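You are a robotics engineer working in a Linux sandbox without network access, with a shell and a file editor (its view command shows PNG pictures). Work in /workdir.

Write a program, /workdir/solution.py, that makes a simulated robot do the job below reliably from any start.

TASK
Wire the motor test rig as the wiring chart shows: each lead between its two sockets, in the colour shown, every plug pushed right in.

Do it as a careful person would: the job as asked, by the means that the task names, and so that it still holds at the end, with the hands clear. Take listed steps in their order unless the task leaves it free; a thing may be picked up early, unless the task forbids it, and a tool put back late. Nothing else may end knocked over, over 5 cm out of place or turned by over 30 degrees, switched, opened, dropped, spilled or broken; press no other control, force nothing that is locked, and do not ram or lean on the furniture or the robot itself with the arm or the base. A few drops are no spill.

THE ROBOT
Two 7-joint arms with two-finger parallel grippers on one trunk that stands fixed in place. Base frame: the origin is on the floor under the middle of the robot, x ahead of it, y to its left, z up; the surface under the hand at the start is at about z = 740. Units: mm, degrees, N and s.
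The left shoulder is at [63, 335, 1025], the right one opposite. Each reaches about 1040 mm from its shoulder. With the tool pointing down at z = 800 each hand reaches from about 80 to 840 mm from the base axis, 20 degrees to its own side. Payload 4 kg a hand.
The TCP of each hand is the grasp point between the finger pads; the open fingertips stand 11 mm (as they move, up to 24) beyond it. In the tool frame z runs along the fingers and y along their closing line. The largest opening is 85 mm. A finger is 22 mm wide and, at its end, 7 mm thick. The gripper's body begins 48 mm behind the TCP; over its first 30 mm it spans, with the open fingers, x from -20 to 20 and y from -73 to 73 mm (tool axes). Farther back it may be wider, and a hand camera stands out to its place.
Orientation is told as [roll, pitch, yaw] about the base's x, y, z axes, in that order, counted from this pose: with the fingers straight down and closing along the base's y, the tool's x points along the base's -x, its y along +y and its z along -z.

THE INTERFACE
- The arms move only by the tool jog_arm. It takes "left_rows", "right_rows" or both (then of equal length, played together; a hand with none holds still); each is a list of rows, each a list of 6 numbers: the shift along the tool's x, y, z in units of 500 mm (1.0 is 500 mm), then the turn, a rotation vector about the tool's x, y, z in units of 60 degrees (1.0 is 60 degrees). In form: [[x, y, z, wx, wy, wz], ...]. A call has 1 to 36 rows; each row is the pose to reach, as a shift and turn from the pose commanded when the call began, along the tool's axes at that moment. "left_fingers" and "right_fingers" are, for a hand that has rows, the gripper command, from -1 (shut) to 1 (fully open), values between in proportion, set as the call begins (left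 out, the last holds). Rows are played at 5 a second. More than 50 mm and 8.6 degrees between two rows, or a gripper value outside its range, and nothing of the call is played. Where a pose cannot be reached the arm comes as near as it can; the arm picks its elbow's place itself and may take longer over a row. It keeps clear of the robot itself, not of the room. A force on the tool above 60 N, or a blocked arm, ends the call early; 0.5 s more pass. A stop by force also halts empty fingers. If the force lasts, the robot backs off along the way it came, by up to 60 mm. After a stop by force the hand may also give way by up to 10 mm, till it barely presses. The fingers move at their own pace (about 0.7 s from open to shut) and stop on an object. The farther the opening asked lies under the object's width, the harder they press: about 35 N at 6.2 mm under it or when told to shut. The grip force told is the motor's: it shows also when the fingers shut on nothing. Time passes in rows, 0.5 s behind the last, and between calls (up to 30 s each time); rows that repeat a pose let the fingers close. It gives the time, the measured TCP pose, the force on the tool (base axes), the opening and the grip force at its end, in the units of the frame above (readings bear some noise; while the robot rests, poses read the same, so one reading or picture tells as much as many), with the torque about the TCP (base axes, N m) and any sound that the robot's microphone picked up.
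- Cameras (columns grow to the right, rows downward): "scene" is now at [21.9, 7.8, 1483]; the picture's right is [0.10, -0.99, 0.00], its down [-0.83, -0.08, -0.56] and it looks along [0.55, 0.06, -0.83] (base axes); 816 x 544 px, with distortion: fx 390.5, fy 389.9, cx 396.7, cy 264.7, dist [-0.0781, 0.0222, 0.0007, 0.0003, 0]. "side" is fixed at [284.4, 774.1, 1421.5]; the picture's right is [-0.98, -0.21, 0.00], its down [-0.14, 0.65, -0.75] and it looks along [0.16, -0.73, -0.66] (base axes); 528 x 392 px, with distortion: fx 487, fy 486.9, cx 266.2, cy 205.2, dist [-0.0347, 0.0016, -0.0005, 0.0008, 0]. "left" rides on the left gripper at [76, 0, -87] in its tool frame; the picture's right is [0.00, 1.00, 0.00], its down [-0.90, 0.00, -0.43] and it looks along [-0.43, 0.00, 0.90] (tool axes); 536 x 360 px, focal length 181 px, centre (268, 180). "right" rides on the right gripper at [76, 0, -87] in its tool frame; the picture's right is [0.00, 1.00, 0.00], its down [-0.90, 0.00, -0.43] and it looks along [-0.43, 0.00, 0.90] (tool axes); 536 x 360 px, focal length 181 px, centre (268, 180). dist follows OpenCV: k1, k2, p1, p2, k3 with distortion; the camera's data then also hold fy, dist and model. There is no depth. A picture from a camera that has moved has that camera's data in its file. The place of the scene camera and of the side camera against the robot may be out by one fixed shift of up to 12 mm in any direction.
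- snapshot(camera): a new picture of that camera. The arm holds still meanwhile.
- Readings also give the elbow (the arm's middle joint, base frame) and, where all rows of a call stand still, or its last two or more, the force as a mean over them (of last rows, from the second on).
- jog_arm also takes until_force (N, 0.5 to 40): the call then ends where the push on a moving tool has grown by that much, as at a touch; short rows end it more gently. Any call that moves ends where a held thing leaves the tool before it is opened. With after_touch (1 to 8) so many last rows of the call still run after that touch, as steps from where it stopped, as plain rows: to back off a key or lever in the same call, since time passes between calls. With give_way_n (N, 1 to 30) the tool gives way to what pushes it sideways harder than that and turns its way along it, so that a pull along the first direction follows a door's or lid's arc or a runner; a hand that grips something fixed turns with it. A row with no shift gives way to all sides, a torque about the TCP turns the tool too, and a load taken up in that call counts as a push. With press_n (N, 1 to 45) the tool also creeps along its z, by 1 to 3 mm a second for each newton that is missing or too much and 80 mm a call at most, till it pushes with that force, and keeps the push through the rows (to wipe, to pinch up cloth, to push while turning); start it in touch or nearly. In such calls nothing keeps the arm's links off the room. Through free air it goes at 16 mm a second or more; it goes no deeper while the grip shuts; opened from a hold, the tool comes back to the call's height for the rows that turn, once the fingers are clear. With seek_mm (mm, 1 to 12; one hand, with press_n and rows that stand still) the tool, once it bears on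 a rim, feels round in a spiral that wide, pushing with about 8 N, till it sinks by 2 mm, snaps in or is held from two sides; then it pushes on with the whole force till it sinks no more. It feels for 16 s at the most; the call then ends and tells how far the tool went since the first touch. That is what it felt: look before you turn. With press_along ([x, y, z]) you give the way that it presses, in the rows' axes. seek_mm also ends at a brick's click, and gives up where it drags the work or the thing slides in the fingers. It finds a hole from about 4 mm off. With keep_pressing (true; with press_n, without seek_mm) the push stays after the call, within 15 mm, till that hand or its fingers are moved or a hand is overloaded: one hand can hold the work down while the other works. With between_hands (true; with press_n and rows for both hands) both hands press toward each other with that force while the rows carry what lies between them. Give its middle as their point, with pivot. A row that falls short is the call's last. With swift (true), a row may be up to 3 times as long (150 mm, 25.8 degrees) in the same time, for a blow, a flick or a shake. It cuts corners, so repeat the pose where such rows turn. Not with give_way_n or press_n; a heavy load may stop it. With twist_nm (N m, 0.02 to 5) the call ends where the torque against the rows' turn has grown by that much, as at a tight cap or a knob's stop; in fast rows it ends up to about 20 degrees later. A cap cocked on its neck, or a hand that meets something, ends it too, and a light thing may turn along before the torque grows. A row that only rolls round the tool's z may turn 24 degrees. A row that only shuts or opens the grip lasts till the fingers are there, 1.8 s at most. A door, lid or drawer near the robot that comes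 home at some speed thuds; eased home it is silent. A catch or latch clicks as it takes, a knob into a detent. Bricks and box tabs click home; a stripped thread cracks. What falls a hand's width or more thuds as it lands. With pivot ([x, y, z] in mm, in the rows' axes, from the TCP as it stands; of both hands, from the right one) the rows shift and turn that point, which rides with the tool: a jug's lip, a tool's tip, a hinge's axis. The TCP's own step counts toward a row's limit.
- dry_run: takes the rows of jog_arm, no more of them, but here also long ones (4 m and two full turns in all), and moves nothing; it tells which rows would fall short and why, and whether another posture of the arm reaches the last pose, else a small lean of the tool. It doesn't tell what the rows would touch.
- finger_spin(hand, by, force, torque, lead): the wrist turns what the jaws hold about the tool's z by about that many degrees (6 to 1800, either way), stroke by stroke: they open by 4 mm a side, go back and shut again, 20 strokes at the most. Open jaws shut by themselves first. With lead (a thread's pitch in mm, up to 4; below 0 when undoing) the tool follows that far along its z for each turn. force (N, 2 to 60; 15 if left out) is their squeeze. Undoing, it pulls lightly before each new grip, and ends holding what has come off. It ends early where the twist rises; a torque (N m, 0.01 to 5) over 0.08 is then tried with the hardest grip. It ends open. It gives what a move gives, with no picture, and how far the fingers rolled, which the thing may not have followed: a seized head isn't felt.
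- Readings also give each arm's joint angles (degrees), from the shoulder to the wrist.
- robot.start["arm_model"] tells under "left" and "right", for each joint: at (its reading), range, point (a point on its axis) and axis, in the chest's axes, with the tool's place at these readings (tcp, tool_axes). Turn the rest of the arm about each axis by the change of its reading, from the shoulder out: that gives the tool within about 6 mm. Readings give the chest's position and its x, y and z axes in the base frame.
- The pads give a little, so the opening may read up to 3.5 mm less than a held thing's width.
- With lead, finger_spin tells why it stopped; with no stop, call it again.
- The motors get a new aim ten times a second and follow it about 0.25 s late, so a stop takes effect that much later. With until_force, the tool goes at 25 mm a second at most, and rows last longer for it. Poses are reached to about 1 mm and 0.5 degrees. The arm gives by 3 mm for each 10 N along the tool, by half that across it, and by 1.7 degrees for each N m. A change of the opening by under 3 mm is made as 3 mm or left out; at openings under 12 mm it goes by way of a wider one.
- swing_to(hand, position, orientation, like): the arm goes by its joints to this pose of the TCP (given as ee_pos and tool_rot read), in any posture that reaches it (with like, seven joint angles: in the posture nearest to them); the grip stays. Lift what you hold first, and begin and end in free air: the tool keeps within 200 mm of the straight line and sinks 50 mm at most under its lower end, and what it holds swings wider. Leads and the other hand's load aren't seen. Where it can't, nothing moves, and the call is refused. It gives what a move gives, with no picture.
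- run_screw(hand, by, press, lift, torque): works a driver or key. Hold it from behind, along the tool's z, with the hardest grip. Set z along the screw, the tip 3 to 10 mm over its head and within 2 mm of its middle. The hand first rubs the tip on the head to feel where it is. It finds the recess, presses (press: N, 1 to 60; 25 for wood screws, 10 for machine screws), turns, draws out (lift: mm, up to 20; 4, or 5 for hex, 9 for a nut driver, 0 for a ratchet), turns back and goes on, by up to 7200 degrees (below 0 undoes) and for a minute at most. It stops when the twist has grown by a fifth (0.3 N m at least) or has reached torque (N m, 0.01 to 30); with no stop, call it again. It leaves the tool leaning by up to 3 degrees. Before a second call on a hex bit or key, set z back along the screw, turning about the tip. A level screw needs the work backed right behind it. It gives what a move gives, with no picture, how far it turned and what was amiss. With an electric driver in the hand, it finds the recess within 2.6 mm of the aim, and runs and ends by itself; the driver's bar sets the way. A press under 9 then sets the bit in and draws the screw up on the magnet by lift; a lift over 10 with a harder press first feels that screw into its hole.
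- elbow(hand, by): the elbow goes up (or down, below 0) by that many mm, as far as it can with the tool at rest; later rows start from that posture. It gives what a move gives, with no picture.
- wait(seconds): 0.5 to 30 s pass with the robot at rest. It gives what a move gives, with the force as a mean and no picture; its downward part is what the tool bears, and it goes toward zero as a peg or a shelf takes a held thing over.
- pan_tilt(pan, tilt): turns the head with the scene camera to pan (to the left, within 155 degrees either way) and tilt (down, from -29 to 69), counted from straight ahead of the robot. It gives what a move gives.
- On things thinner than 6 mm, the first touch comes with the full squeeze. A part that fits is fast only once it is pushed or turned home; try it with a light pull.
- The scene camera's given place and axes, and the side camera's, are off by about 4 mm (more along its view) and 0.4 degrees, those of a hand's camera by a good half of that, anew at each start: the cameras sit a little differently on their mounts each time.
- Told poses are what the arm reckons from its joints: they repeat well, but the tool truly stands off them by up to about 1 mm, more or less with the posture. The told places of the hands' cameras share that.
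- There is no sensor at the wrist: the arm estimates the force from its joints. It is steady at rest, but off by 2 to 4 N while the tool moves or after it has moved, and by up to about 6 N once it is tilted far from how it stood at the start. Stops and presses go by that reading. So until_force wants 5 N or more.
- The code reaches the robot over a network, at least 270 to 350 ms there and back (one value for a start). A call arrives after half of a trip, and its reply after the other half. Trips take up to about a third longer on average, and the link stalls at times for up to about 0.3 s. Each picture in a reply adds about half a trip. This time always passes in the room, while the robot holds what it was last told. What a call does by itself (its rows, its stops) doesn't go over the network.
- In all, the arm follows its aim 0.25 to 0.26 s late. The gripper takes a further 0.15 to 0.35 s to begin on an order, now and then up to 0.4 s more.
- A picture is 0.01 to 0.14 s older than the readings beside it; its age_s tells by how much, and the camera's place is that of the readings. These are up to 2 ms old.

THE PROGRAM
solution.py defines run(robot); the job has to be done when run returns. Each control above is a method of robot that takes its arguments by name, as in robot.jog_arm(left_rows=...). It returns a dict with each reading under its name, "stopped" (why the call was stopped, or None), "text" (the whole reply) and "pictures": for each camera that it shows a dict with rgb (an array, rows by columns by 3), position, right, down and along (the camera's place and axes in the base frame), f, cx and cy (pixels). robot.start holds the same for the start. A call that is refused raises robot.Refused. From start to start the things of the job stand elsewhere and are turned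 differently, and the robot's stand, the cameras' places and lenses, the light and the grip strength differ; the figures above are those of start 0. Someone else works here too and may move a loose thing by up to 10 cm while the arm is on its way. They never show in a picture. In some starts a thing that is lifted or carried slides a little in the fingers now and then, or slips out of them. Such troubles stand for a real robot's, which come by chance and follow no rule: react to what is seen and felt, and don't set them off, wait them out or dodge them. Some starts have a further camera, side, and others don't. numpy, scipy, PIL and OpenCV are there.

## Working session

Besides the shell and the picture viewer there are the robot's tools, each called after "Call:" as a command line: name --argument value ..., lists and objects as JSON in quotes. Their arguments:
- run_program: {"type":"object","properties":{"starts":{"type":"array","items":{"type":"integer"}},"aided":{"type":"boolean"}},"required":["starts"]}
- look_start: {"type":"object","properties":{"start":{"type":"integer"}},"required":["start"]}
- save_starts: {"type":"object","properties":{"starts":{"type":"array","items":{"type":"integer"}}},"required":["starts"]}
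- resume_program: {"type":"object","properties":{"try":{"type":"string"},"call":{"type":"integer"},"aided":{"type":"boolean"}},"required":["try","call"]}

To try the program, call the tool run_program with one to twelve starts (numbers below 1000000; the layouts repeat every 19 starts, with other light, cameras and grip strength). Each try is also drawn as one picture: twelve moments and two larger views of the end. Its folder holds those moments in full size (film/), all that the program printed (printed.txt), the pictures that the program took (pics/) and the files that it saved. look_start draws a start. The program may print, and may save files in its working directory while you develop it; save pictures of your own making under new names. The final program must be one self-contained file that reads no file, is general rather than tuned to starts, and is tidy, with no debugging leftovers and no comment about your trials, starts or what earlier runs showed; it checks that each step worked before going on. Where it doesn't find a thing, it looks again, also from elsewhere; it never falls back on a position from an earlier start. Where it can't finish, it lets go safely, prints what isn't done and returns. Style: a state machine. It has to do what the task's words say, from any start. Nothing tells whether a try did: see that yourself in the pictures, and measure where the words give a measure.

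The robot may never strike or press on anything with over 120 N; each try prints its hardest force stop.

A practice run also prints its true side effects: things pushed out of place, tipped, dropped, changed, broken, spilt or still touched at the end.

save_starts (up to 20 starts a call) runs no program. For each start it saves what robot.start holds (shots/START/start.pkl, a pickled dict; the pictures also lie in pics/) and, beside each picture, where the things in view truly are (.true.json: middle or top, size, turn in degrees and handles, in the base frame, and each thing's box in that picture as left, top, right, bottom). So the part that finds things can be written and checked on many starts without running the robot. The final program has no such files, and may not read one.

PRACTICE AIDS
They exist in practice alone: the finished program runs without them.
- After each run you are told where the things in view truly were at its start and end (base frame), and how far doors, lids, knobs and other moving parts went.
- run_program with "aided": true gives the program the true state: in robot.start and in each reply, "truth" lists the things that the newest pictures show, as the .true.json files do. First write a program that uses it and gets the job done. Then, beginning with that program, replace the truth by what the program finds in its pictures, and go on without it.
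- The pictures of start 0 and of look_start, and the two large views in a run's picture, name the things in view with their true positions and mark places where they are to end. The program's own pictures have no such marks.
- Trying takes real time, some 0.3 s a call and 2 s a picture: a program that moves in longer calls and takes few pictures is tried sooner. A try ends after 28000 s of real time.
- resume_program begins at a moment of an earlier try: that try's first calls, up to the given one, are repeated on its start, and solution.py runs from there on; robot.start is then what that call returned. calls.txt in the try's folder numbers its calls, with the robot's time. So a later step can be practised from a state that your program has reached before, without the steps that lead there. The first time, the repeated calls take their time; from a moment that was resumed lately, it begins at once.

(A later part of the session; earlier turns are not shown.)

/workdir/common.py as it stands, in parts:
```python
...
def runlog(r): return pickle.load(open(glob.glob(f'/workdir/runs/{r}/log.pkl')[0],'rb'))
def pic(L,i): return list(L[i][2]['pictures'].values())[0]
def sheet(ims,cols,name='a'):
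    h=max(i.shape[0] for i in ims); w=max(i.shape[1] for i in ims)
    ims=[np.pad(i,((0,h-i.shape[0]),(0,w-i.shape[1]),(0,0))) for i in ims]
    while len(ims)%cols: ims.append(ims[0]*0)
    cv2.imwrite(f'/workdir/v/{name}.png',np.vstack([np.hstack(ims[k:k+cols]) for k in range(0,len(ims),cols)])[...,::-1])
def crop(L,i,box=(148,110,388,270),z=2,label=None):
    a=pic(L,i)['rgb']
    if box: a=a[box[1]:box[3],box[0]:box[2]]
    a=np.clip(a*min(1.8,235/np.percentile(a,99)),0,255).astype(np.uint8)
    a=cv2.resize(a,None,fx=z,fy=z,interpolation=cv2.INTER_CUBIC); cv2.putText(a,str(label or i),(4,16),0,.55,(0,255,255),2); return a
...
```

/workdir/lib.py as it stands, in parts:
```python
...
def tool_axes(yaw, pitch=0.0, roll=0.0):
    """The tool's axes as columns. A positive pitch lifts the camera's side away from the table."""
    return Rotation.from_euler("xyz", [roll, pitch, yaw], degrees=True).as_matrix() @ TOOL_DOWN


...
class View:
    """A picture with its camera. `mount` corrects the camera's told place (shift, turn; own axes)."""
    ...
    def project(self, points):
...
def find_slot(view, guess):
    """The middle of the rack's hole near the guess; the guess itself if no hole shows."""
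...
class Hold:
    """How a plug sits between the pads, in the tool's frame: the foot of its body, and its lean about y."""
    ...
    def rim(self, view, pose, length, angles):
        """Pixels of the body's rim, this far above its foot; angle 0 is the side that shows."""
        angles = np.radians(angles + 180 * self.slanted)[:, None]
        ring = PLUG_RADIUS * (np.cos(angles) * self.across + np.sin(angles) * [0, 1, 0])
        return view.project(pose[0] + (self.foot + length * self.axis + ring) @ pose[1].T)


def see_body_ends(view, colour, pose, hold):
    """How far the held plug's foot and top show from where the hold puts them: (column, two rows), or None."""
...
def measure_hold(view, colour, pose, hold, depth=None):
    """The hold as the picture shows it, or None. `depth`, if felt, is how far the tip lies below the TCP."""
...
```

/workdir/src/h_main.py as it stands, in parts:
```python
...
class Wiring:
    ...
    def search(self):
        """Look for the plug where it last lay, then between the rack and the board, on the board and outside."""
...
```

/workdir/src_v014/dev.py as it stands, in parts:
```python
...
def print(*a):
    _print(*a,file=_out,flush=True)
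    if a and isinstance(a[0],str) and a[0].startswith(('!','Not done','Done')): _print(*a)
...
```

Call:
run_program --starts '[15,20,1,34,2,3,5,6,7,10]' --aided true

```text
start 15: the program ran to its end; ended at 514 s after 219 calls; force stops 0; side effects: none; picture: runs/015_start15/film.png
truly, at the start (base frame, mm): yellow lead middle [446.0, 233.0, 748.0]; yellow plug middle [426.0, 130.0, 766.0], turned 90.0 degrees; yellow plug middle [466.0, 130.0, 766.0], turned 90.0 degrees; blue lead middle [526.0, 232.0, 748.0]; blue plug middle [506.0, 130.0, 766.0], turned 90.0 degrees; blue plug middle [546.0, 130.0, 766.0], turned 90.0 degrees; black lead middle [606.0, 233.0, 748.0]; black plug middle [586.0, 130.0, 766.0], turned 90.0 degrees; black plug middle [626.0, 130.0, 766.0], turned 90.0 degrees; red lead middle [642.0, 193.0, 755.0]; red plug middle [660.0, 105.0, 746.0], turned -120.0 degrees; red plug middle [706.0, 130.0, 766.0], turned 90.0 degrees; yellow lead middle [446.0, -323.0, 748.0]; yellow plug middle [426.0, -220.0, 766.0], turned -90.0 degrees; yellow plug middle [466.0, -220.0, 766.0], turned -90.0 degrees; blue lead middle [526.0, -323.0, 748.0]
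truly, at the end (base frame, mm): yellow lead middle [441.0, 127.0, 761.0]; yellow plug middle [469.0, 41.0, 783.0], turned 119.0 degrees; yellow plug middle [521.0, 41.0, 783.0], turned 123.0 degrees; blue lead middle [449.0, 89.0, 768.0]; blue plug middle [469.0, -3.0, 783.0], turned 117.0 degrees; blue plug middle [521.0, -3.0, 783.0], turned 119.0 degrees; black lead middle [539.0, 109.0, 768.0]; black plug middle [569.0, -2.0, 783.0], turned 116.0 degrees; black plug middle [613.0, 42.0, 783.0], turned 118.0 degrees; red lead middle [658.0, 42.0, 777.0]; red plug middle [613.0, -2.0, 783.0], turned 120.0 degrees; red plug middle [614.0, -52.0, 783.0], turned 119.0 degrees; yellow lead middle [446.0, -323.0, 748.0]; yellow plug middle [426.0, -220.0, 766.0], turned -90.0 degrees; yellow plug middle [466.0, -220.0, 766.0], turned -90.0 degrees; blue lead middle [526.0, -323.0, 748.0]
! grip BATTERY + across 110 yaw 149 pitch 0 opening 18 crowd 75 plug [667. 101. 748.] 149 0
! top A+ True True 0.1
! grip BATTERY + slanted 1 yaw 74 pitch -30 opening 26 crowd 0 plug [690. 229. 747.] 74 0
! stood BATTERY + [-1.71  3.43 -0.  ] 16.2
! top BATTERY + True False 4.3
! top BATTERY + True True 0.2
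Not done: no plug is home in OUT, SIG, V+, PWM, B+, B-, MOTOR 2 +, MOTOR 2 -

start 20: the program ran to its end; ended at 513 s after 204 calls; force stops 0; side effects: none; picture: runs/015_start20/film.png
truly, at the start (base frame, mm): yellow lead middle [546.0, 183.0, 748.0]; yellow plug middle [526.0, 80.0, 766.0], turned 90.0 degrees; yellow plug middle [566.0, 80.0, 766.0], turned 90.0 degrees; blue lead middle [626.0, 183.0, 748.0]; blue plug middle [606.0, 80.0, 766.0], turned 90.0 degrees; blue plug middle [646.0, 80.0, 766.0], turned 90.0 degrees; black lead middle [706.0, 183.0, 748.0]; black plug middle [686.0, 80.0, 766.0], turned 90.0 degrees; black plug middle [726.0, 80.0, 766.0], turned 90.0 degrees; red lead middle [786.0, 183.0, 748.0]; red plug middle [766.0, 80.0, 766.0], turned 90.0 degrees; red plug middle [806.0, 80.0, 766.0], turned 90.0 degrees; yellow lead middle [546.0, -372.0, 748.0]; yellow plug middle [526.0, -270.0, 766.0], turned -90.0 degrees; yellow plug middle [566.0, -270.0, 766.0], turned -90.0 degrees; blue lead middle [626.0, -373.0, 748.0]
truly, at the end (base frame, mm): yellow lead middle [546.0, 183.0, 748.0]; yellow plug middle [526.0, 80.0, 766.0], turned 90.0 degrees; yellow plug middle [566.0, 80.0, 766.0], turned 90.0 degrees; blue lead middle [626.0, 183.0, 748.0]; blue plug middle [606.0, 80.0, 766.0], turned 90.0 degrees; blue plug middle [646.0, 80.0, 766.0], turned 90.0 degrees; black lead middle [706.0, 183.0, 748.0]; black plug middle [686.0, 80.0, 766.0], turned 90.0 degrees; black plug middle [726.0, 80.0, 766.0], turned 90.0 degrees; red lead middle [786.0, 183.0, 748.0]; red plug middle [766.0, 80.0, 766.0], turned 90.0 degrees; red plug middle [806.0, 80.0, 766.0], turned 90.0 degrees; yellow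 lead middle [583.0, -265.0, 764.0]; yellow plug middle [584.0, -193.0, 782.0], turned -122.0 degrees; yellow plug middle [636.0, -149.0, 783.0], turned -121.0 degrees; blue lead middle [573.0, -268.0, 765.0]
! grip V+ endwise 48 yaw -95 pitch 0 opening 58 crowd 0 plug [ 748. -245.  747.] -5 0
! grip V+ slanted 29 yaw -104 pitch -30 opening 24 crowd 14 plug [ 705. -350.  749.] -104 0
! stood V+ [ 1.36 -1.48 -0.  ] 13.3
Not done: no plug is home in BATTERY -, BATTERY +, IN, GND, A+, A-, MOTOR 1 +, MOTOR 1 -

start 1: the program ran to its end; ended at 499 s after 216 calls; force stops 0; side effects: none; picture: runs/015_start1/film.png
truly, at the start (base frame, mm): yellow lead middle [546.0, 183.0, 748.0]; yellow plug middle [526.0, 80.0, 766.0], turned 90.0 degrees; yellow plug middle [566.0, 80.0, 766.0], turned 90.0 degrees; blue lead middle [626.0, 183.0, 748.0]; blue plug middle [606.0, 80.0, 766.0], turned 90.0 degrees; blue plug middle [646.0, 80.0, 766.0], turned 90.0 degrees; black lead middle [706.0, 183.0, 748.0]; black plug middle [686.0, 80.0, 766.0], turned 90.0 degrees; black plug middle [726.0, 80.0, 766.0], turned 90.0 degrees; red lead middle [786.0, 183.0, 748.0]; red plug middle [766.0, 80.0, 766.0], turned 90.0 degrees; red plug middle [806.0, 80.0, 766.0], turned 90.0 degrees; yellow lead middle [546.0, -372.0, 748.0]; yellow plug middle [526.0, -270.0, 766.0], turned -90.0 degrees; yellow plug middle [566.0, -270.0, 766.0], turned -90.0 degrees; blue lead middle [626.0, -373.0, 748.0]
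truly, at the end (base frame, mm): yellow lead middle [546.0, 183.0, 748.0]; yellow plug middle [526.0, 80.0, 766.0], turned 90.0 degrees; yellow plug middle [566.0, 80.0, 766.0], turned 90.0 degrees; blue lead middle [626.0, 183.0, 748.0]; blue plug middle [606.0, 80.0, 766.0], turned 90.0 degrees; blue plug middle [646.0, 80.0, 766.0], turned 90.0 degrees; black lead middle [706.0, 183.0, 748.0]; black plug middle [686.0, 80.0, 766.0], turned 90.0 degrees; black plug middle [726.0, 80.0, 766.0], turned 90.0 degrees; red lead middle [786.0, 183.0, 748.0]; red plug middle [766.0, 80.0, 766.0], turned 90.0 degrees; red plug middle [806.0, 80.0, 766.0], turned 90.0 degrees; yellow lead middle [583.0, -265.0, 763.0]; yellow plug middle [584.0, -193.0, 783.0], turned -127.0 degrees; yellow plug middle [636.0, -149.0, 783.0], turned -114.0 degrees; blue lead middle [572.0, -267.0, 765.0]
! grip V+ endwise 46 yaw -94 pitch 0 opening 58 crowd 0 plug [ 747. -243.  745.] -4 0
! top B+ True True 1.6
! grip V+ across 32 yaw -152 pitch 0 opening 26 crowd 0 plug [ 706. -400.  743.] -152 0
! grip V+ slanted 1 yaw -48 pitch -30 opening 26 crowd 0 plug [ 623. -386.  745.] -48 0
! stood V+ [-1.77 -1.97 -0.  ] 14.2
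Not done: no plug is home in BATTERY -, BATTERY +, IN, GND, A+, A-, MOTOR 1 +, MOTOR 1 -

start 34: the program ran to its end; ended at 620 s after 244 calls; force stops 0; side effects: none; picture: runs/015_start34/film.png
truly, at the start (base frame, mm): yellow lead middle [446.0, 233.0, 748.0]; yellow plug middle [426.0, 130.0, 766.0], turned 90.0 degrees; yellow plug middle [466.0, 130.0, 766.0], turned 90.0 degrees; blue lead middle [526.0, 233.0, 748.0]; blue plug middle [506.0, 130.0, 766.0], turned 90.0 degrees; blue plug middle [546.0, 130.0, 766.0], turned 90.0 degrees; black lead middle [606.0, 233.0, 748.0]; black plug middle [586.0, 130.0, 766.0], turned 90.0 degrees; black plug middle [626.0, 130.0, 766.0], turned 90.0 degrees; red lead middle [642.0, 193.0, 755.0]; red plug middle [660.0, 106.0, 746.0], turned -120.0 degrees; red plug middle [706.0, 130.0, 766.0], turned 90.0 degrees; yellow lead middle [446.0, -322.0, 748.0]; yellow plug middle [426.0, -220.0, 766.0], turned -90.0 degrees; yellow plug middle [466.0, -220.0, 766.0], turned -90.0 degrees; blue lead middle [526.0, -323.0, 748.0]
truly, at the end (base frame, mm): yellow lead middle [456.0, 136.0, 764.0]; yellow plug middle [469.0, 41.0, 783.0], turned 118.0 degrees; yellow plug middle [521.0, 41.0, 783.0], turned 122.0 degrees; blue lead middle [461.0, 95.0, 769.0]; blue plug middle [469.0, -3.0, 783.0], turned 115.0 degrees; blue plug middle [521.0, -3.0, 783.0], turned 118.0 degrees; black lead middle [544.0, 112.0, 767.0]; black plug middle [569.0, -2.0, 783.0], turned 116.0 degrees; black plug middle [613.0, 42.0, 783.0], turned 116.0 degrees; red lead middle [617.0, 46.0, 775.0]; red plug middle [614.0, -3.0, 784.0], turned 134.0 degrees; red plug middle [614.0, -52.0, 783.0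], turned 120.0 degrees; yellow lead middle [446.0, -322.0, 748.0]; yellow plug middle [426.0, -220.0, 766.0], turned -90.0 degrees; yellow plug middle [466.0, -220.0, 766.0], turned -90.0 degrees; blue lead middle [526.0, -323.0, 748.0]
! grip BATTERY + across 110 yaw 149 pitch 0 opening 18 crowd 75 plug [668. 102. 747.] 149 0
! bad loose grip 18.0 [ 0.27 -0.16 11.52]
! grip BATTERY + across 119 yaw 149 pitch 15 opening 18 crowd 76 plug [668. 102. 748.] 149 0
! bad loose grip 18.4 [ 0.23  0.02 10.82]
! grip BATTERY + across 120 yaw 126 pitch 0 opening 27 crowd 75 plug [668. 102. 748.] 150 0
! bad loose grip 27.2 [ 1.55 -1.62  5.29]
! grip BATTERY + endwise 61 yaw 73 pitch 0 opening 58 crowd 0 plug [666.  98. 748.] 163 0
! grip BATTERY + slanted 30 yaw -36 pitch -30 opening 26 crowd 0 plug [662. 238. 746.] -36 0
! stood BATTERY + [ 0.18 -0.46 -0.  ] 15.4
! top BATTERY + True True 1.3
Not done: no plug is home in OUT, SIG, V+, PWM, B+, B-, MOTOR 2 +, MOTOR 2 -

start 2: the program ran to its end; ended at 994 s after 448 calls; force stops 0; side effects: none; picture: runs/015_start2/film.png
truly, at the start (base frame, mm): yellow lead middle [496.0, 183.0, 748.0]; yellow plug middle [476.0, 80.0, 766.0], turned 90.0 degrees; yellow plug middle [516.0, 80.0, 766.0], turned 90.0 degrees; blue lead middle [576.0, 183.0, 748.0]; blue plug middle [556.0, 80.0, 766.0], turned 90.0 degrees; blue plug middle [596.0, 80.0, 766.0], turned 90.0 degrees; black lead middle [656.0, 183.0, 748.0]; black plug middle [636.0, 80.0, 766.0], turned 90.0 degrees; black plug middle [676.0, 80.0, 766.0], turned 90.0 degrees; red lead middle [736.0, 183.0, 748.0]; red plug middle [716.0, 80.0, 766.0], turned 90.0 degrees; red plug middle [756.0, 80.0, 766.0], turned 90.0 degrees; yellow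 lead middle [496.0, -372.0, 748.0]; yellow plug middle [476.0, -270.0, 766.0], turned -90.0 degrees; yellow plug middle [516.0, -270.0, 766.0], turned -90.0 degrees; blue lead middle [576.0, -373.0, 748.0]
truly, at the end (base frame, mm): yellow lead middle [500.0, 85.0, 759.0]; yellow plug middle [520.0, -2.0, 783.0], turned 120.0 degrees; yellow plug middle [572.0, -3.0, 783.0], turned 91.0 degrees; blue lead middle [510.0, 52.0, 775.0]; blue plug middle [519.0, -46.0, 783.0], turned 118.0 degrees; blue plug middle [571.0, -47.0, 783.0], turned 115.0 degrees; black lead middle [602.0, 66.0, 768.0]; black plug middle [619.0, -48.0, 783.0], turned 114.0 degrees; black plug middle [664.0, -6.0, 783.0], turned 74.0 degrees; red lead middle [684.0, 13.0, 781.0]; red plug middle [803.0, -18.0, 747.0], turned 160.0 degrees; red plug middle [662.0, -99.0, 783.0], turned 121.0 degrees; yellow lead middle [496.0, -372.0, 748.0]; yellow plug middle [476.0, -270.0, 766.0], turned -90.0 degrees; yellow plug middle [516.0, -270.0, 766.0], turned -90.0 degrees; blue lead middle [576.0, -373.0, 748.0]
! DROP MOTOR 1 - 0.24
! lost MOTOR 1 - None [548.   50.6 868.7]
! grip MOTOR 1 - endwise 68 yaw 121 pitch 0 opening 58 crowd 0 plug [571.  18. 787.] 31 -24
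! bad loose grip 12.2 [-1.03 -2.48  4.84]
! grip MOTOR 1 - across 33 yaw 94 pitch 0 opening 26 crowd 0 plug [577.  30. 791.] -86 -85
! grip MOTOR 1 - slanted 27 yaw -60 pitch -30 opening 26 crowd 0 plug [591. 212. 747.] -60 0
! stood MOTOR 1 - [-1.36  0.77 -0.  ] 16.3
! top BATTERY - True True 0.6
! DROP BATTERY + 0.58
! lost BATTERY + None [685.6   5.1 869.6]
! grip BATTERY + across 56 yaw -3 pitch 0 opening 33 crowd 14 plug [665.   9. 788.] 21 -28
! bad loose grip 25.2 [ 0.01 -3.2   0.17]
! grip BATTERY + endwise 72 yaw 109 pitch 0 opening 58 crowd 0 plug [668.  13. 788.] 19 -27
! bad loose grip 12.9 [-0.81 -1.18  4.58]
! grip BATTERY + across 33 yaw 68 pitch 0 opening 26 crowd 0 plug [675.  27. 790.] -112 -87
! grip BATTERY + slanted 23 yaw -82 pitch -30 opening 26 crowd 0 plug [776. 183. 746.] -82 0
! bad loose grip 26.9 [-41.22  41.52  77.67]
! grip BATTERY + slanted 28 yaw -56 pitch -30 opening 26 crowd 0 plug [773. 177. 745.] -56 0
! bad loose grip 26.9 [-34.66  46.75  77.69]
! grip BATTERY + across 35 yaw 124 pitch 15 opening 26 crowd 0 plug [772. 177. 745.] -56 0
! grip BATTERY + slanted 29 yaw -52 pitch -30 opening 26 crowd 0 plug [736. 116. 747.] -52 0
! bad loose grip 26.9 [-6.98 85.99 77.29]
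! grip BATTERY + across 36 yaw 127 pitch 15 opening 26 crowd 0 plug [735. 116. 747.] -53 0
! grip BATTERY + slanted 32 yaw -31 pitch -30 opening 26 crowd 0 plug [750. 163. 748.] -31 0
! bad loose grip 26.9 [-14.35  57.57  77.89]
! grip BATTERY + across 38 yaw 149 pitch 15 opening 26 crowd 0 plug [750. 163. 747.] -31 0
! grip BATTERY + slanted 29 yaw -49 pitch -30 opening 26 crowd 0 plug [774. 136. 746.] -49 0
! bad loose grip 26.9 [-35.72  76.53  77.89]
! grip BATTERY + across 36 yaw 131 pitch 15 opening 26 crowd 0 plug [775. 136. 746.] -49 0
! grip BATTERY + slanted 389 yaw -88 pitch -30 opening 31 crowd 0 plug [808. -11. 745.] -112 0
! bad loose grip 30.8 [-68.02 189.65  77.29]
Not done: no plug is home in BATTERY +, OUT, SIG, V+, PWM, B+, B-, MOTOR 2 +, MOTOR 2 -

start 3: the program ran to its end; ended at 1331 s after 611 calls; force stops 0; side effects: none; picture: runs/015_start3/film.png
truly, at the start (base frame, mm): yellow lead middle [446.0, 333.0, 748.0]; yellow plug middle [426.0, 230.0, 766.0], turned 90.0 degrees; yellow plug middle [466.0, 230.0, 766.0], turned 90.0 degrees; blue lead middle [526.0, 333.0, 748.0]; blue plug middle [506.0, 230.0, 766.0], turned 90.0 degrees; blue plug middle [546.0, 230.0, 766.0], turned 90.0 degrees; black lead middle [606.0, 333.0, 748.0]; black plug middle [586.0, 230.0, 766.0], turned 90.0 degrees; black plug middle [626.0, 230.0, 766.0], turned 90.0 degrees; red lead middle [686.0, 333.0, 748.0]; red plug middle [666.0, 230.0, 766.0], turned 90.0 degrees; red plug middle [706.0, 230.0, 766.0], turned 90.0 degrees; yellow lead middle [446.0, -222.0, 748.0]; yellow plug middle [426.0, -120.0, 766.0], turned -90.0 degrees; yellow plug middle [466.0, -120.0, 766.0], turned -90.0 degrees; blue lead middle [526.0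, -223.0, 748.0]
truly, at the end (base frame, mm): yellow lead middle [459.0, 216.0, 761.0]; yellow plug middle [508.0, 148.0, 783.0], turned 140.0 degrees; yellow plug middle [560.0, 151.0, 783.0], turned 147.0 degrees; blue lead middle [488.0, 198.0, 775.0]; blue plug middle [510.0, 104.0, 783.0], turned 117.0 degrees; blue plug middle [562.0, 107.0, 783.0], turned 120.0 degrees; black lead middle [606.0, 215.0, 766.0]; black plug middle [595.0, 215.0, 763.0], turned -117.0 degrees; black plug middle [652.0, 156.0, 783.0], turned 103.0 degrees; red lead middle [627.0, 188.0, 775.0]; red plug middle [605.0, 190.0, 746.0], turned 99.0 degrees; red plug middle [657.0, 62.0, 783.0], turned 122.0 degrees; yellow lead middle [446.0, -222.0, 748.0]; yellow plug middle [426.0, -120.0, 766.0], turned -90.0 degrees; yellow plug middle [466.0, -120.0, 766.0], turned -90.0 degrees; blue lead middle [526.0, -223.0, 748.0]
! DROP GND 0.45
! lost GND None [595.  176.2 869.9]
! not found GND
! DROP BATTERY + 0.25
! lost BATTERY + None [661.2 199.2 869.5]
! grip BATTERY + endwise 62 yaw 95 pitch 0 opening 58 crowd 6 plug [678. 198. 750.] -175 0
! grip BATTERY + slanted 1 yaw 34 pitch -30 opening 26 crowd 0 plug [551. 331. 747.] 34 0
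! grip BATTERY + slanted 27 yaw -51 pitch -30 opening 26 crowd 0 plug [682. 325. 746.] -51 0
! grip BATTERY + slanted 32 yaw -10 pitch -30 opening 26 crowd 0 plug [678. 379. 747.] -10 0
! grip BATTERY + across 30 yaw 64 pitch 0 opening 26 crowd 0 plug [582. 310. 754.] 64 -22
! grip BATTERY + slanted 1 yaw 34 pitch -30 opening 26 crowd 0 plug [709. 330. 759.] 34 0
! bad loose grip 0.0 [-0.28  0.19 -0.4 ]
! grip BATTERY + slanted 14 yaw 16 pitch -30 opening 35 crowd 0 plug [734. 335. 750.] -8 0
! grip BATTERY + slanted 1 yaw 51 pitch -30 opening 26 crowd 0 plug [542. 331. 754.] 51 0
! grip BATTERY + slanted 1 yaw 43 pitch -30 opening 26 crowd 0 plug [689. 334. 751.] 43 0
! grip BATTERY + across 30 yaw 50 pitch 0 opening 26 crowd 0 plug [528. 329. 757.] 50 -26
! grip BATTERY + slanted 2 yaw 31 pitch -30 opening 26 crowd 0 plug [671. 336. 752.] 31 0
! grip BATTERY + slanted 1 yaw 57 pitch -30 opening 26 crowd 0 plug [592. 332. 748.] 57 0
! grip BATTERY + slanted 1 yaw 33 pitch -30 opening 26 crowd 0 plug [536. 319. 749.] 33 0
! grip GND slanted 18 yaw -107 pitch -30 opening 26 crowd 0 plug [695. 308. 748.] -107 0
! no stand GND [ 0.53 -5.1  -0.  ] 15.6
! stood GND [-1.22 -3.84 -0.  ] 23.7
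! not found GND
! not found GND
Not done: no plug is home in BATTERY +, OUT, SIG, GND, V+, PWM, B+, B-, MOTOR 2 +, MOTOR 2 -

start 5: the program ran to its end; ended at 915 s after 387 calls; force stops 0; side effects: none; picture: runs/015_start5/film.png
truly, at the start (base frame, mm): yellow lead middle [396.0, 383.0, 748.0]; yellow plug middle [376.0, 280.0, 766.0], turned 90.0 degrees; yellow plug middle [416.0, 280.0, 766.0], turned 90.0 degrees; blue lead middle [476.0, 382.0, 748.0]; blue plug middle [456.0, 280.0, 766.0], turned 90.0 degrees; blue plug middle [496.0, 280.0, 766.0], turned 90.0 degrees; black lead middle [556.0, 383.0, 748.0]; black plug middle [536.0, 280.0, 766.0], turned 90.0 degrees; black plug middle [576.0, 280.0, 766.0], turned 90.0 degrees; red lead middle [636.0, 383.0, 748.0]; red plug middle [616.0, 280.0, 766.0], turned 90.0 degrees; red plug middle [656.0, 280.0, 766.0], turned 90.0 degrees; yellow lead middle [396.0, -173.0, 748.0]; yellow plug middle [376.0, -70.0, 766.0], turned -90.0 degrees; yellow plug middle [416.0, -70.0, 766.0], turned -90.0 degrees; blue lead middle [476.0, -173.0, 748.0]
truly, at the end (base frame, mm): yellow lead middle [376.0, 303.0, 756.0]; yellow plug middle [397.0, 197.0, 783.0], turned 120.0 degrees; yellow plug middle [470.0, 244.0, 747.0], turned 114.0 degrees; blue lead middle [387.0, 252.0, 774.0]; blue plug middle [402.0, 153.0, 783.0], turned 123.0 degrees; blue plug middle [453.0, 158.0, 783.0], turned 121.0 degrees; black lead middle [458.0, 270.0, 767.0]; black plug middle [501.0, 164.0, 783.0], turned 122.0 degrees; black plug middle [540.0, 212.0, 783.0], turned 122.0 degrees; red lead middle [530.0, 238.0, 777.0]; red plug middle [545.0, 168.0, 783.0], turned 130.0 degrees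; red plug middle [550.0, 119.0, 783.0], turned 120.0 degrees; yellow lead middle [396.0, -173.0, 748.0]; yellow plug middle [376.0, -70.0, 766.0], turned -90.0 degrees; yellow plug middle [416.0, -70.0, 766.0], turned -90.0 degrees; blue lead middle [476.0, -173.0, 748.0]
! DROP A+ 0.58
! lost A+ None [437.5 235.7 868.8]
! grip A+ slanted 153 yaw -133 pitch -30 opening 31 crowd 118 plug [478. 247. 748.] -157 0
! bad loose grip 30.4 [ 0.76  0.78 24.51]
! grip A+ slanted 150 yaw -157 pitch -30 opening 18 crowd 136 plug [478. 247. 748.] -157 0
! bad loose grip 17.6 [-0.14  0.9  26.25]
! grip A+ slanted 171 yaw -157 pitch -30 opening 24 crowd 136 plug [478. 247. 748.] -157 0
! bad loose grip 23.8 [-0.23  0.18 25.9 ]
! DROP BATTERY + 0.62
! lost BATTERY + None [572.8 212.4 869.7]
! grip BATTERY + across 69 yaw 37 pitch -30 opening 22 crowd 14 plug [636. 252. 748.] -143 0
! grip BATTERY + slanted 29 yaw -29 pitch -30 opening 26 crowd 0 plug [641. 386. 747.] -29 0
! stood BATTERY + [ 0.47  0.79 -0.  ] 17.2
! grip A+ slanted 174 yaw 180 pitch -30 opening 35 crowd 153 plug [477. 247. 748.] -156 0
! bad loose grip 34.7 [ 0.1   0.38 33.47]
! grip A+ slanted 177 yaw -133 pitch -30 opening 35 crowd 136 plug [477. 248. 748.] -157 0
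! bad loose grip 34.3 [ 0.72  0.97 29.67]
! grip A+ across 179 yaw 23 pitch 15 opening 22 crowd 135 plug [478. 248. 748.] -157 0
! bad loose grip 21.4 [ 1.09  1.24 24.46]
! grip A+ across 186 yaw 23 pitch 0 opening 26 crowd 153 plug [477. 248. 748.] -157 0
! bad loose grip 26.9 [-0.24 -0.77 33.71]
! grip A+ slanted 181 yaw -156 pitch -30 opening 22 crowd 136 plug [477. 248. 748.] -156 0
! bad loose grip 21.4 [ 0.12  0.49 26.24]
! grip A+ across 191 yaw 23 pitch -30 opening 26 crowd 153 plug [477. 248. 748.] -157 0
! bad loose grip 26.9 [ 0.14 -0.18 33.35]
! grip A+ across 187 yaw 48 pitch 15 opening 31 crowd 135 plug [477. 248. 748.] -156 0
! bad loose grip 30.8 [ 0.22 -0.24 29.33]
! grip A+ slanted 192 yaw -132 pitch -30 opening 31 crowd 118 plug [477. 248. 748.] -156 0
! bad loose grip 30.8 [ 0.2   0.98 24.05]
! grip A+ slanted 194 yaw 180 pitch -30 opening 33 crowd 153 plug [477. 248. 748.] -156 0
! bad loose grip 32.8 [-0.06  0.13 33.51]
! grip A+ across 194 yaw -156 pitch 0 opening 26 crowd 153 plug [477. 248. 748.] -156 0
! bad loose grip 26.9 [-0.13  1.04 34.91]
Not done: no plug is home in OUT, SIG, V+, PWM, A+, B+, B-, MOTOR 2 +, MOTOR 2 -

start 6: the program ran to its end; ended at 773 s after 369 calls; force stops 0; side effects: none; picture: runs/015_start6/film.png
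truly, at the start (base frame, mm): yellow lead middle [496.0, 283.0, 748.0]; yellow plug middle [476.0, 180.0, 766.0], turned 90.0 degrees; yellow plug middle [516.0, 180.0, 766.0], turned 90.0 degrees; blue lead middle [576.0, 283.0, 748.0]; blue plug middle [556.0, 180.0, 766.0], turned 90.0 degrees; blue plug middle [596.0, 180.0, 766.0], turned 90.0 degrees; black lead middle [656.0, 283.0, 748.0]; black plug middle [636.0, 180.0, 766.0], turned 90.0 degrees; black plug middle [676.0, 180.0, 766.0], turned 90.0 degrees; red lead middle [736.0, 283.0, 748.0]; red plug middle [716.0, 180.0, 766.0], turned 90.0 degrees; red plug middle [756.0, 180.0, 766.0], turned 90.0 degrees; yellow lead middle [496.0, -272.0, 748.0]; yellow plug middle [476.0, -170.0, 766.0], turned -90.0 degrees; yellow plug middle [516.0, -170.0, 766.0], turned -90.0 degrees; blue lead middle [576.0, -273.0, 748.0]
truly, at the end (base frame, mm): yellow lead middle [504.0, 200.0, 760.0]; yellow plug middle [510.0, 102.0, 783.0], turned 117.0 degrees; yellow plug middle [562.0, 105.0, 783.0], turned 120.0 degrees; blue lead middle [501.0, 157.0, 774.0]; blue plug middle [513.0, 58.0, 783.0], turned 118.0 degrees; blue plug middle [564.0, 61.0, 783.0], turned 117.0 degrees; black lead middle [588.0, 185.0, 760.0]; black plug middle [678.0, 151.0, 747.0], turned 125.0 degrees; black plug middle [654.0, 109.0, 783.0], turned 152.0 degrees; red lead middle [638.0, 137.0, 782.0]; red plug middle [656.0, 65.0, 783.0], turned 117.0 degrees; red plug middle [659.0, 15.0, 783.0], turned 116.0 degrees; yellow lead middle [496.0, -272.0, 748.0]; yellow plug middle [476.0, -170.0, 766.0], turned -90.0 degrees; yellow plug middle [516.0, -170.0, 766.0], turned -90.0 degrees; blue lead middle [576.0, -273.0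, 748.0]
! DROP A+ 0.78
! lost A+ None [552.9 121.6 870.3]
! grip A+ slanted 14 yaw -156 pitch -30 opening 26 crowd 0 plug [573. 122. 781.] -156 0
! stood A+ [ 0.23  0.53 -0.  ] 16.6
! top A- True True 0.1
! DROP GND 0.5
! lost GND None [625.9 122.4 870.9]
! not found GND
! not found GND
! not found GND
! grip GND across 121 yaw 16 pitch 0 opening 22 crowd 79 plug [688. 148. 766.] -164 -58
! bad loose grip 22.1 [ 0.56 -1.21  8.94]
Not done: no plug is home in OUT, SIG, GND, V+, PWM, B+, B-, MOTOR 2 +, MOTOR 2 -

start 7: the program ran to its end; ended at 778 s after 377 calls; force stops 0; side effects: none; picture: runs/015_start7/film.png
truly, at the start (base frame, mm): yellow lead middle [496.0, 333.0, 748.0]; yellow plug middle [476.0, 230.0, 766.0], turned 90.0 degrees; yellow plug middle [516.0, 230.0, 766.0], turned 90.0 degrees; blue lead middle [576.0, 333.0, 748.0]; blue plug middle [556.0, 230.0, 766.0], turned 90.0 degrees; blue plug middle [596.0, 230.0, 766.0], turned 90.0 degrees; black lead middle [656.0, 333.0, 748.0]; black plug middle [636.0, 230.0, 766.0], turned 90.0 degrees; black plug middle [676.0, 230.0, 766.0], turned 90.0 degrees; red lead middle [736.0, 333.0, 748.0]; red plug middle [716.0, 230.0, 766.0], turned 90.0 degrees; red plug middle [756.0, 230.0, 766.0], turned 90.0 degrees; yellow lead middle [496.0, -222.0, 748.0]; yellow plug middle [476.0, -120.0, 766.0], turned -90.0 degrees; yellow plug middle [516.0, -120.0, 766.0], turned -90.0 degrees; blue lead middle [576.0, -223.0, 748.0]
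truly, at the end (base frame, mm): yellow lead middle [515.0, 247.0, 761.0]; yellow plug middle [548.0, 169.0, 783.0], turned 144.0 degrees; yellow plug middle [600.0, 164.0, 782.0], turned 141.0 degrees; blue lead middle [532.0, 220.0, 775.0]; blue plug middle [544.0, 125.0, 783.0], turned 111.0 degrees; blue plug middle [596.0, 120.0, 783.0], turned 116.0 degrees; black lead middle [613.0, 224.0, 768.0]; black plug middle [643.0, 115.0, 783.0], turned 115.0 degrees; black plug middle [691.0, 155.0, 783.0], turned 111.0 degrees; red lead middle [634.0, 166.0, 779.0]; red plug middle [708.0, 119.0, 780.0], turned 148.0 degrees; red plug middle [682.0, 61.0, 783.0], turned 130.0 degrees; yellow lead middle [496.0, -222.0, 748.0]; yellow plug middle [476.0, -120.0, 766.0], turned -90.0 degrees; yellow plug middle [516.0, -120.0, 766.0], turned -90.0 degrees; blue lead middle [576.0, -223.0, 748.0]
! DROP GND 0.8
! lost GND None [643.6 138.2 869.9]
! grip GND slanted 28 yaw -116 pitch -30 opening 35 crowd 0 plug [682. 178. 780.] -140 0
! stood GND [-0.64 -0.53 -0.  ] 16.1
! DROP BATTERY + 0.92
! lost BATTERY + None [691.7 122.3 870.1]
! grip BATTERY + across 122 yaw 10 pitch -30 opening 35 crowd 70 plug [710. 132. 782.] -146 0
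! bad loose grip 34.8 [ 1.81  0.5  10.88]
! grip BATTERY + across 126 yaw 35 pitch -30 opening 22 crowd 70 plug [710. 132. 783.] -145 0
! bad loose grip 21.6 [ 0.42 -0.55  8.75]
! grip BATTERY + across 125 yaw 35 pitch -15 opening 18 crowd 87 plug [710. 132. 783.] -145 0
! bad loose grip 17.6 [ 0.31 -0.75 12.41]
! grip BATTERY + across 129 yaw 58 pitch -30 opening 22 crowd 70 plug [714. 126. 782.] -122 0
! bad loose grip 22.1 [-0.74 -1.6   8.05]
! grip BATTERY + across 135 yaw 58 pitch -15 opening 18 crowd 96 plug [713. 126. 782.] -122 0
! bad loose grip 17.6 [ 0.65 -0.6  15.51]
! grip BATTERY + slanted 137 yaw -98 pitch -30 opening 35 crowd 105 plug [713. 126. 782.] -122 0
! bad loose grip 34.8 [  0.34 154.33  45.28]
! grip BATTERY + across 143 yaw 59 pitch 0 opening 24 crowd 105 plug [713. 126. 782.] -121 0
! bad loose grip 24.0 [ 1.62 -0.64 15.2 ]
! grip BATTERY + across 146 yaw 58 pitch -30 opening 18 crowd 88 plug [713. 126. 782.] -122 0
! bad loose grip 17.6 [ 0.99 -0.69 15.2 ]
! grip BATTERY + across 147 yaw -122 pitch 15 opening 18 crowd 96 plug [713. 126. 781.] -122 0
! bad loose grip 17.6 [ 1.22 -0.75 15.21]
! grip BATTERY + across 151 yaw 82 pitch 0 opening 35 crowd 105 plug [714. 126. 781.] -122 0
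! bad loose grip 35.2 [ 2.12 -0.56 15.34]
! grip BATTERY + across 154 yaw 35 pitch 0 opening 27 crowd 105 plug [713. 126. 782.] -121 0
! bad loose grip 26.8 [ 0.76 -0.09 15.28]
! grip BATTERY + across 153 yaw 71 pitch 15 opening 22 crowd 105 plug [713. 126. 782.] -121 0
! bad loose grip 23.2 [ 1.93 -0.9  14.89]
! grip BATTERY + across 155 yaw 34 pitch -30 opening 31 crowd 88 plug [713. 126. 782.] -122 0
! bad loose grip 30.8 [ 1.35 -1.29 15.26]
Not done: no plug is home in BATTERY +, OUT, SIG, V+, PWM, B+, B-, MOTOR 2 +, MOTOR 2 -

start 10: the program ran to its end; ended at 708 s after 361 calls; force stops 0; side effects: none; picture: runs/015_start10/film.png
truly, at the start (base frame, mm): yellow lead middle [496.0, 283.0, 748.0]; yellow plug middle [476.0, 180.0, 766.0], turned 90.0 degrees; yellow plug middle [516.0, 180.0, 766.0], turned 90.0 degrees; blue lead middle [576.0, 283.0, 748.0]; blue plug middle [556.0, 180.0, 766.0], turned 90.0 degrees; blue plug middle [596.0, 180.0, 766.0], turned 90.0 degrees; black lead middle [656.0, 283.0, 748.0]; black plug middle [636.0, 180.0, 766.0], turned 90.0 degrees; black plug middle [676.0, 180.0, 766.0], turned 90.0 degrees; red lead middle [736.0, 283.0, 748.0]; red plug middle [716.0, 180.0, 766.0], turned 90.0 degrees; red plug middle [756.0, 180.0, 766.0], turned 90.0 degrees; yellow lead middle [496.0, -272.0, 748.0]; yellow plug middle [476.0, -170.0, 766.0], turned -90.0 degrees; yellow plug middle [516.0, -170.0, 766.0], turned -90.0 degrees; blue lead middle [576.0, -273.0, 748.0]
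truly, at the end (base frame, mm): yellow lead middle [496.0, 283.0, 748.0]; yellow plug middle [476.0, 180.0, 766.0], turned 90.0 degrees; yellow plug middle [516.0, 180.0, 766.0], turned 90.0 degrees; blue lead middle [576.0, 283.0, 748.0]; blue plug middle [556.0, 180.0, 766.0], turned 90.0 degrees; blue plug middle [596.0, 180.0, 766.0], turned 90.0 degrees; black lead middle [656.0, 283.0, 748.0]; black plug middle [636.0, 180.0, 766.0], turned 90.0 degrees; black plug middle [676.0, 180.0, 766.0], turned 90.0 degrees; red lead middle [736.0, 283.0, 748.0]; red plug middle [716.0, 180.0, 766.0], turned 90.0 degrees; red plug middle [756.0, 180.0, 766.0], turned 90.0 degrees; yellow lead middle [538.0, -157.0, 769.0]; yellow plug middle [566.0, -97.0, 783.0], turned -141.0 degrees; yellow plug middle [621.0, -56.0, 783.0], turned -133.0 degrees; blue lead middle [528.0, -157.0, 768.0]
! DROP PWM 0.2
! lost PWM None [ 643.5 -156.2  869.8]
! grip PWM endwise 156 yaw -86 pitch 0 opening 58 crowd 100 plug [ 669. -144.  752.] -176 0
! bad loose grip 58.5 [ 1.31  0.41 16.51]
! grip PWM endwise 167 yaw 94 pitch 0 opening 58 crowd 97 plug [ 669. -144.  752.] -176 0
! bad loose grip 58.5 [ 1.5  -0.28 15.46]
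! grip PWM endwise 171 yaw -86 pitch 0 opening 58 crowd 97 plug [ 669. -144.  752.] -176 0
! bad loose grip 58.5 [ 5.64  0.45 29.26]
! DROP SIG 0.26
! lost SIG None [ 686.9 -152.3  869.1]
! grip SIG across 93 yaw -6 pitch 0 opening 24 crowd 58 plug [ 707. -136.  782.] 174 0
! grip SIG slanted 3 yaw -17 pitch -30 opening 26 crowd 0 plug [ 593. -278.  747.] -17 0
! stood SIG [ 0.52 -0.27 -0.  ] 16.9
! not found PWM
! not found PWM
! not found PWM
Not done: no plug is home in BATTERY -, BATTERY +, IN, GND, PWM, A+, A-, MOTOR 1 +, MOTOR 1 -
```

```bash
cd /workdir && cat > t8.py <<'E'
from common import *
import lib, re, sys, glob
from lib import *
np.set_printoptions(suppress=True,precision=1,linewidth=200)
def colour(n):
    if n in ('A+','MOTOR 1 +','B+','MOTOR 2 +'): return None
ims=[]
COL={'A+':'yellow','MOTOR 1 +':'yellow','B+':'yellow','MOTOR 2 -':'yellow','MOTOR 1 -':'blue','A-':'blue','B-':'blue','MOTOR 2 +':'blue','GND':'black','BATTERY -':'black','SIG':'green','PWM':'green'}
for d_ in sorted(glob.glob('runs/'+sys.argv[1]+'*')):
    r=d_[5:]; txt=open(f'runs/{r}/log.txt').read()
    if '===== stand' not in txt: continue
    L=runlog(r)
    cal=[[np.array(x.split(),float) for x in g] for g in re.findall(r'mount \[(.*?)\] \[(.*?)\] white \[(.*?)\]',txt)]
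    for blk in txt.split('===== stand ')[1:]:
        blk=blk.split('=====')[0]; name=blk.split('\n')[0]
        g=re.search(r'stand \[(.*?)\] \S+ \S+ \[(.*?)\] (\S+)\n',blk)
        tgt=np.array(g.group(1).split(),float); h0=Hold(np.array(g.group(2).split(),float),float(g.group(3)))
        res=re.findall(r'! (stood|no stand).*?(\[.*)',blk)
        for k,(i,hn) in enumerate(re.findall(r'#(\d+) snapshot (\w+)',blk)):
            i=int(i); m,b,w=cal[0] if len(cal)==1 or hn=='left' else cal[1]
            v=View(pic(L,i),m,w); rep=L[i-1][2]; col=COL.get(name,'red')
            ro,pi,ya=rep[hn+'_tool_rot']; pose=(np.array(rep[hn+'_ee_pos']),tool_axes(ya,pi,ro))
            h=measure_hold(v,col,pose,h0) or h0; t=find_slot(v,tgt)
            print(r,i,name,see_body_ends(v,col,pose,h0),round(h.lean),t-tgt,res[k:k+1],ya)
            box=(238,165,298,245) if h.slanted else (238,140,298,220); z=5
            b=crop(L,i,box,z,label=r[9:]+':'+str(i))
            def d(p,c):
                for q in np.atleast_2d(p): cv2.circle(b,tuple(np.round((q-box[:2]+.5)*z).astype(int)),1,c,-1)
            d(h.rim(v,pose,0,np.arange(-90,91,15.)),(0,255,0)); d(h.rim(v,pose,32,np.arange(0,360,15.)),(0,255,255)); d(v.project(t),(255,255,0))
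            ims+=[b]; h0=h
sheet(ims,6)
E
python3 t8.py 015; grep -h -B7 'RESULT.*False' runs/015_start{15,1,6}/log.txt | grep -E '^(aim|RESULT|touch|sought)|press_n' | cut -c1-200 | head -24
```

```text
015_start1 168 V+ [ 0.   0.  -1.5] -61 [ 1.5  1.1 -0. ] [('stood', '[-1.77 -1.97 -0.  ] 14.2')] -129.3
015_start10 188 SIG [ 1.5 -2.5 -2.5] -60 [0.8 0.2 0. ] [('stood', '[ 0.52 -0.27 -0.  ] 16.9')] -130.3
015_start15 150 BATTERY + [ 1.8 -0.8 -0.2] -60 [0.1 0.5 0. ] [('stood', '[-1.71  3.43 -0.  ] 16.2')] 125.0
015_start2 112 MOTOR 1 - [-0.2 -1.2 -1. ] -60 [-0.2 -0.9  0. ] [('stood', '[-1.36  0.77 -0.  ] 16.3')] 115.2
015_start20 156 V+ [ 1.5 -2.  -0.8] -59 [-0.1  0.5 -0. ] [('stood', '[ 1.36 -1.48 -0.  ] 13.3')] -130.1
015_start3 486 GND [ 3.   6.  14.5] -72 [-0.  -0.1  0. ] [('no stand', '[ 0.53 -5.1  -0.  ] 15.6')] 130.4
015_start3 491 GND [-3.   1.2  0.8] -73 [-0.1 -0.3  0. ] [('stood', '[-1.22 -3.84 -0.  ] 23.7')] 129.9
015_start34 205 BATTERY + [-0.5 -0.8 -0.8] -60 [-0.1 -0.1 -0. ] [('stood', '[ 0.18 -0.46 -0.  ] 15.4')] 124.5
015_start5 205 BATTERY + [-0.8 -1.2 -0.8] -60 [-1.  -0.8 -0. ] [('stood', '[ 0.47  0.79 -0.  ] 17.2')] 130.7
015_start6 63 A+ [-1.2 -0.2 -0.2] -60 [-0.5 -0.1 -0. ] [('stood', '[ 0.23  0.53 -0.  ] 16.6')] 125.2
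015_start7 109 GND [0.5 0.  1.2] -61 [-0.9 -0.5 -0. ] [('stood', '[-0.64 -0.53 -0.  ] 16.1')] 129.7
touch 4.8
  #67 157.1 l [518.5, 41.6, 816.1] [-3.3, -0.8, 61.5] F [1.4, -1.1, 1.4] o 12.9 j7 76 {'press_n': 10, 'seek_mm': 4} went : [-2.7, 1.4, -5.7] | row 2 (left): it sank and bears again, or is held from tw
sought 10.3
  #68 159.4 l [518.3, 41.4, 815.6] [-3.6, -1.2, 61.5] F [0.5, -0.5, 19.1] o 12.9 j7 75 {'press_n': 20, 'e_way_n': 1} 
RESULT A+ False 10.7 miss [ 1.16  2.93 -0.21] bias [-0.83  0.14 -0.02]
touch 1.8
  #169 406.9 l [612.1, -3.1, 817.4] [-0.3, 1.2, 40.6] F [-0.1, -1.2, 2.4] o 12.9 j7 96 {'press_n': 10, 'seek_mm': 4} went : [-0.5, 0.2, -7.1] | row 2 (left): it sank and bears again, or is held from t
sought 8.9
  #170 409.3 l [612.3, -3.2, 816.9] [-0.1, 0.8, 40.8] F [-0.1, -0.5, 19.4] o 12.9 j7 96 {'press_n': 20, 'e_way_n': 1} 
RESULT BATTERY + False 9.4 miss [ 0.36 -0.12  0.01] bias [-0.55  0.34 -0.03]
touch 4.8
  #65 144.9 r [637.4, -149.0, 814.0] [-1.9, -0.3, -59.2] F [-1.0, -0.4, -0.3] o 12.8 j7 95 {'press_n': 10, 'seek_mm': 4} went : [0.9, 0.8, -4.7] | row 2 (right): it sank and bears again, or is held fr
sought 9.6
  #66 147.4 r [637.6, -149.2, 812.9] [-2.0, -0.2, -59.3] F [-2.2, -0.6, 19.7] o 12.8 j7 95 {'press_n': 20, 'e_way_n': 1} 
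RESULT B+ False 10.7 miss [-0.9   1.11 -0.04] bias [-0.15  0.07  0.  ]
touch 4.7
  #112 281.9 l [565.8, 62.9, 815.0] [0.5, 0.5, 58.6] F [-2.0, -1.2, 8.5] o 12.9 j7 69 {'press_n': 10, 'seek_mm': 4} went : [1.3, 2.2, -5.7]
sought 10.8
  #113 284.4 l [565.9, 62.7, 813.9] [0.0, 0.3, 58.6] F [-1.8, -0.7, 19.8] o 12.9 j7 68 {'press_n': 20, 'e_way_n': 1} 
RESULT A- False 11.9 miss [-1.49  0.15 -0.01] bias [-0.6   0.15  0.  ]
```

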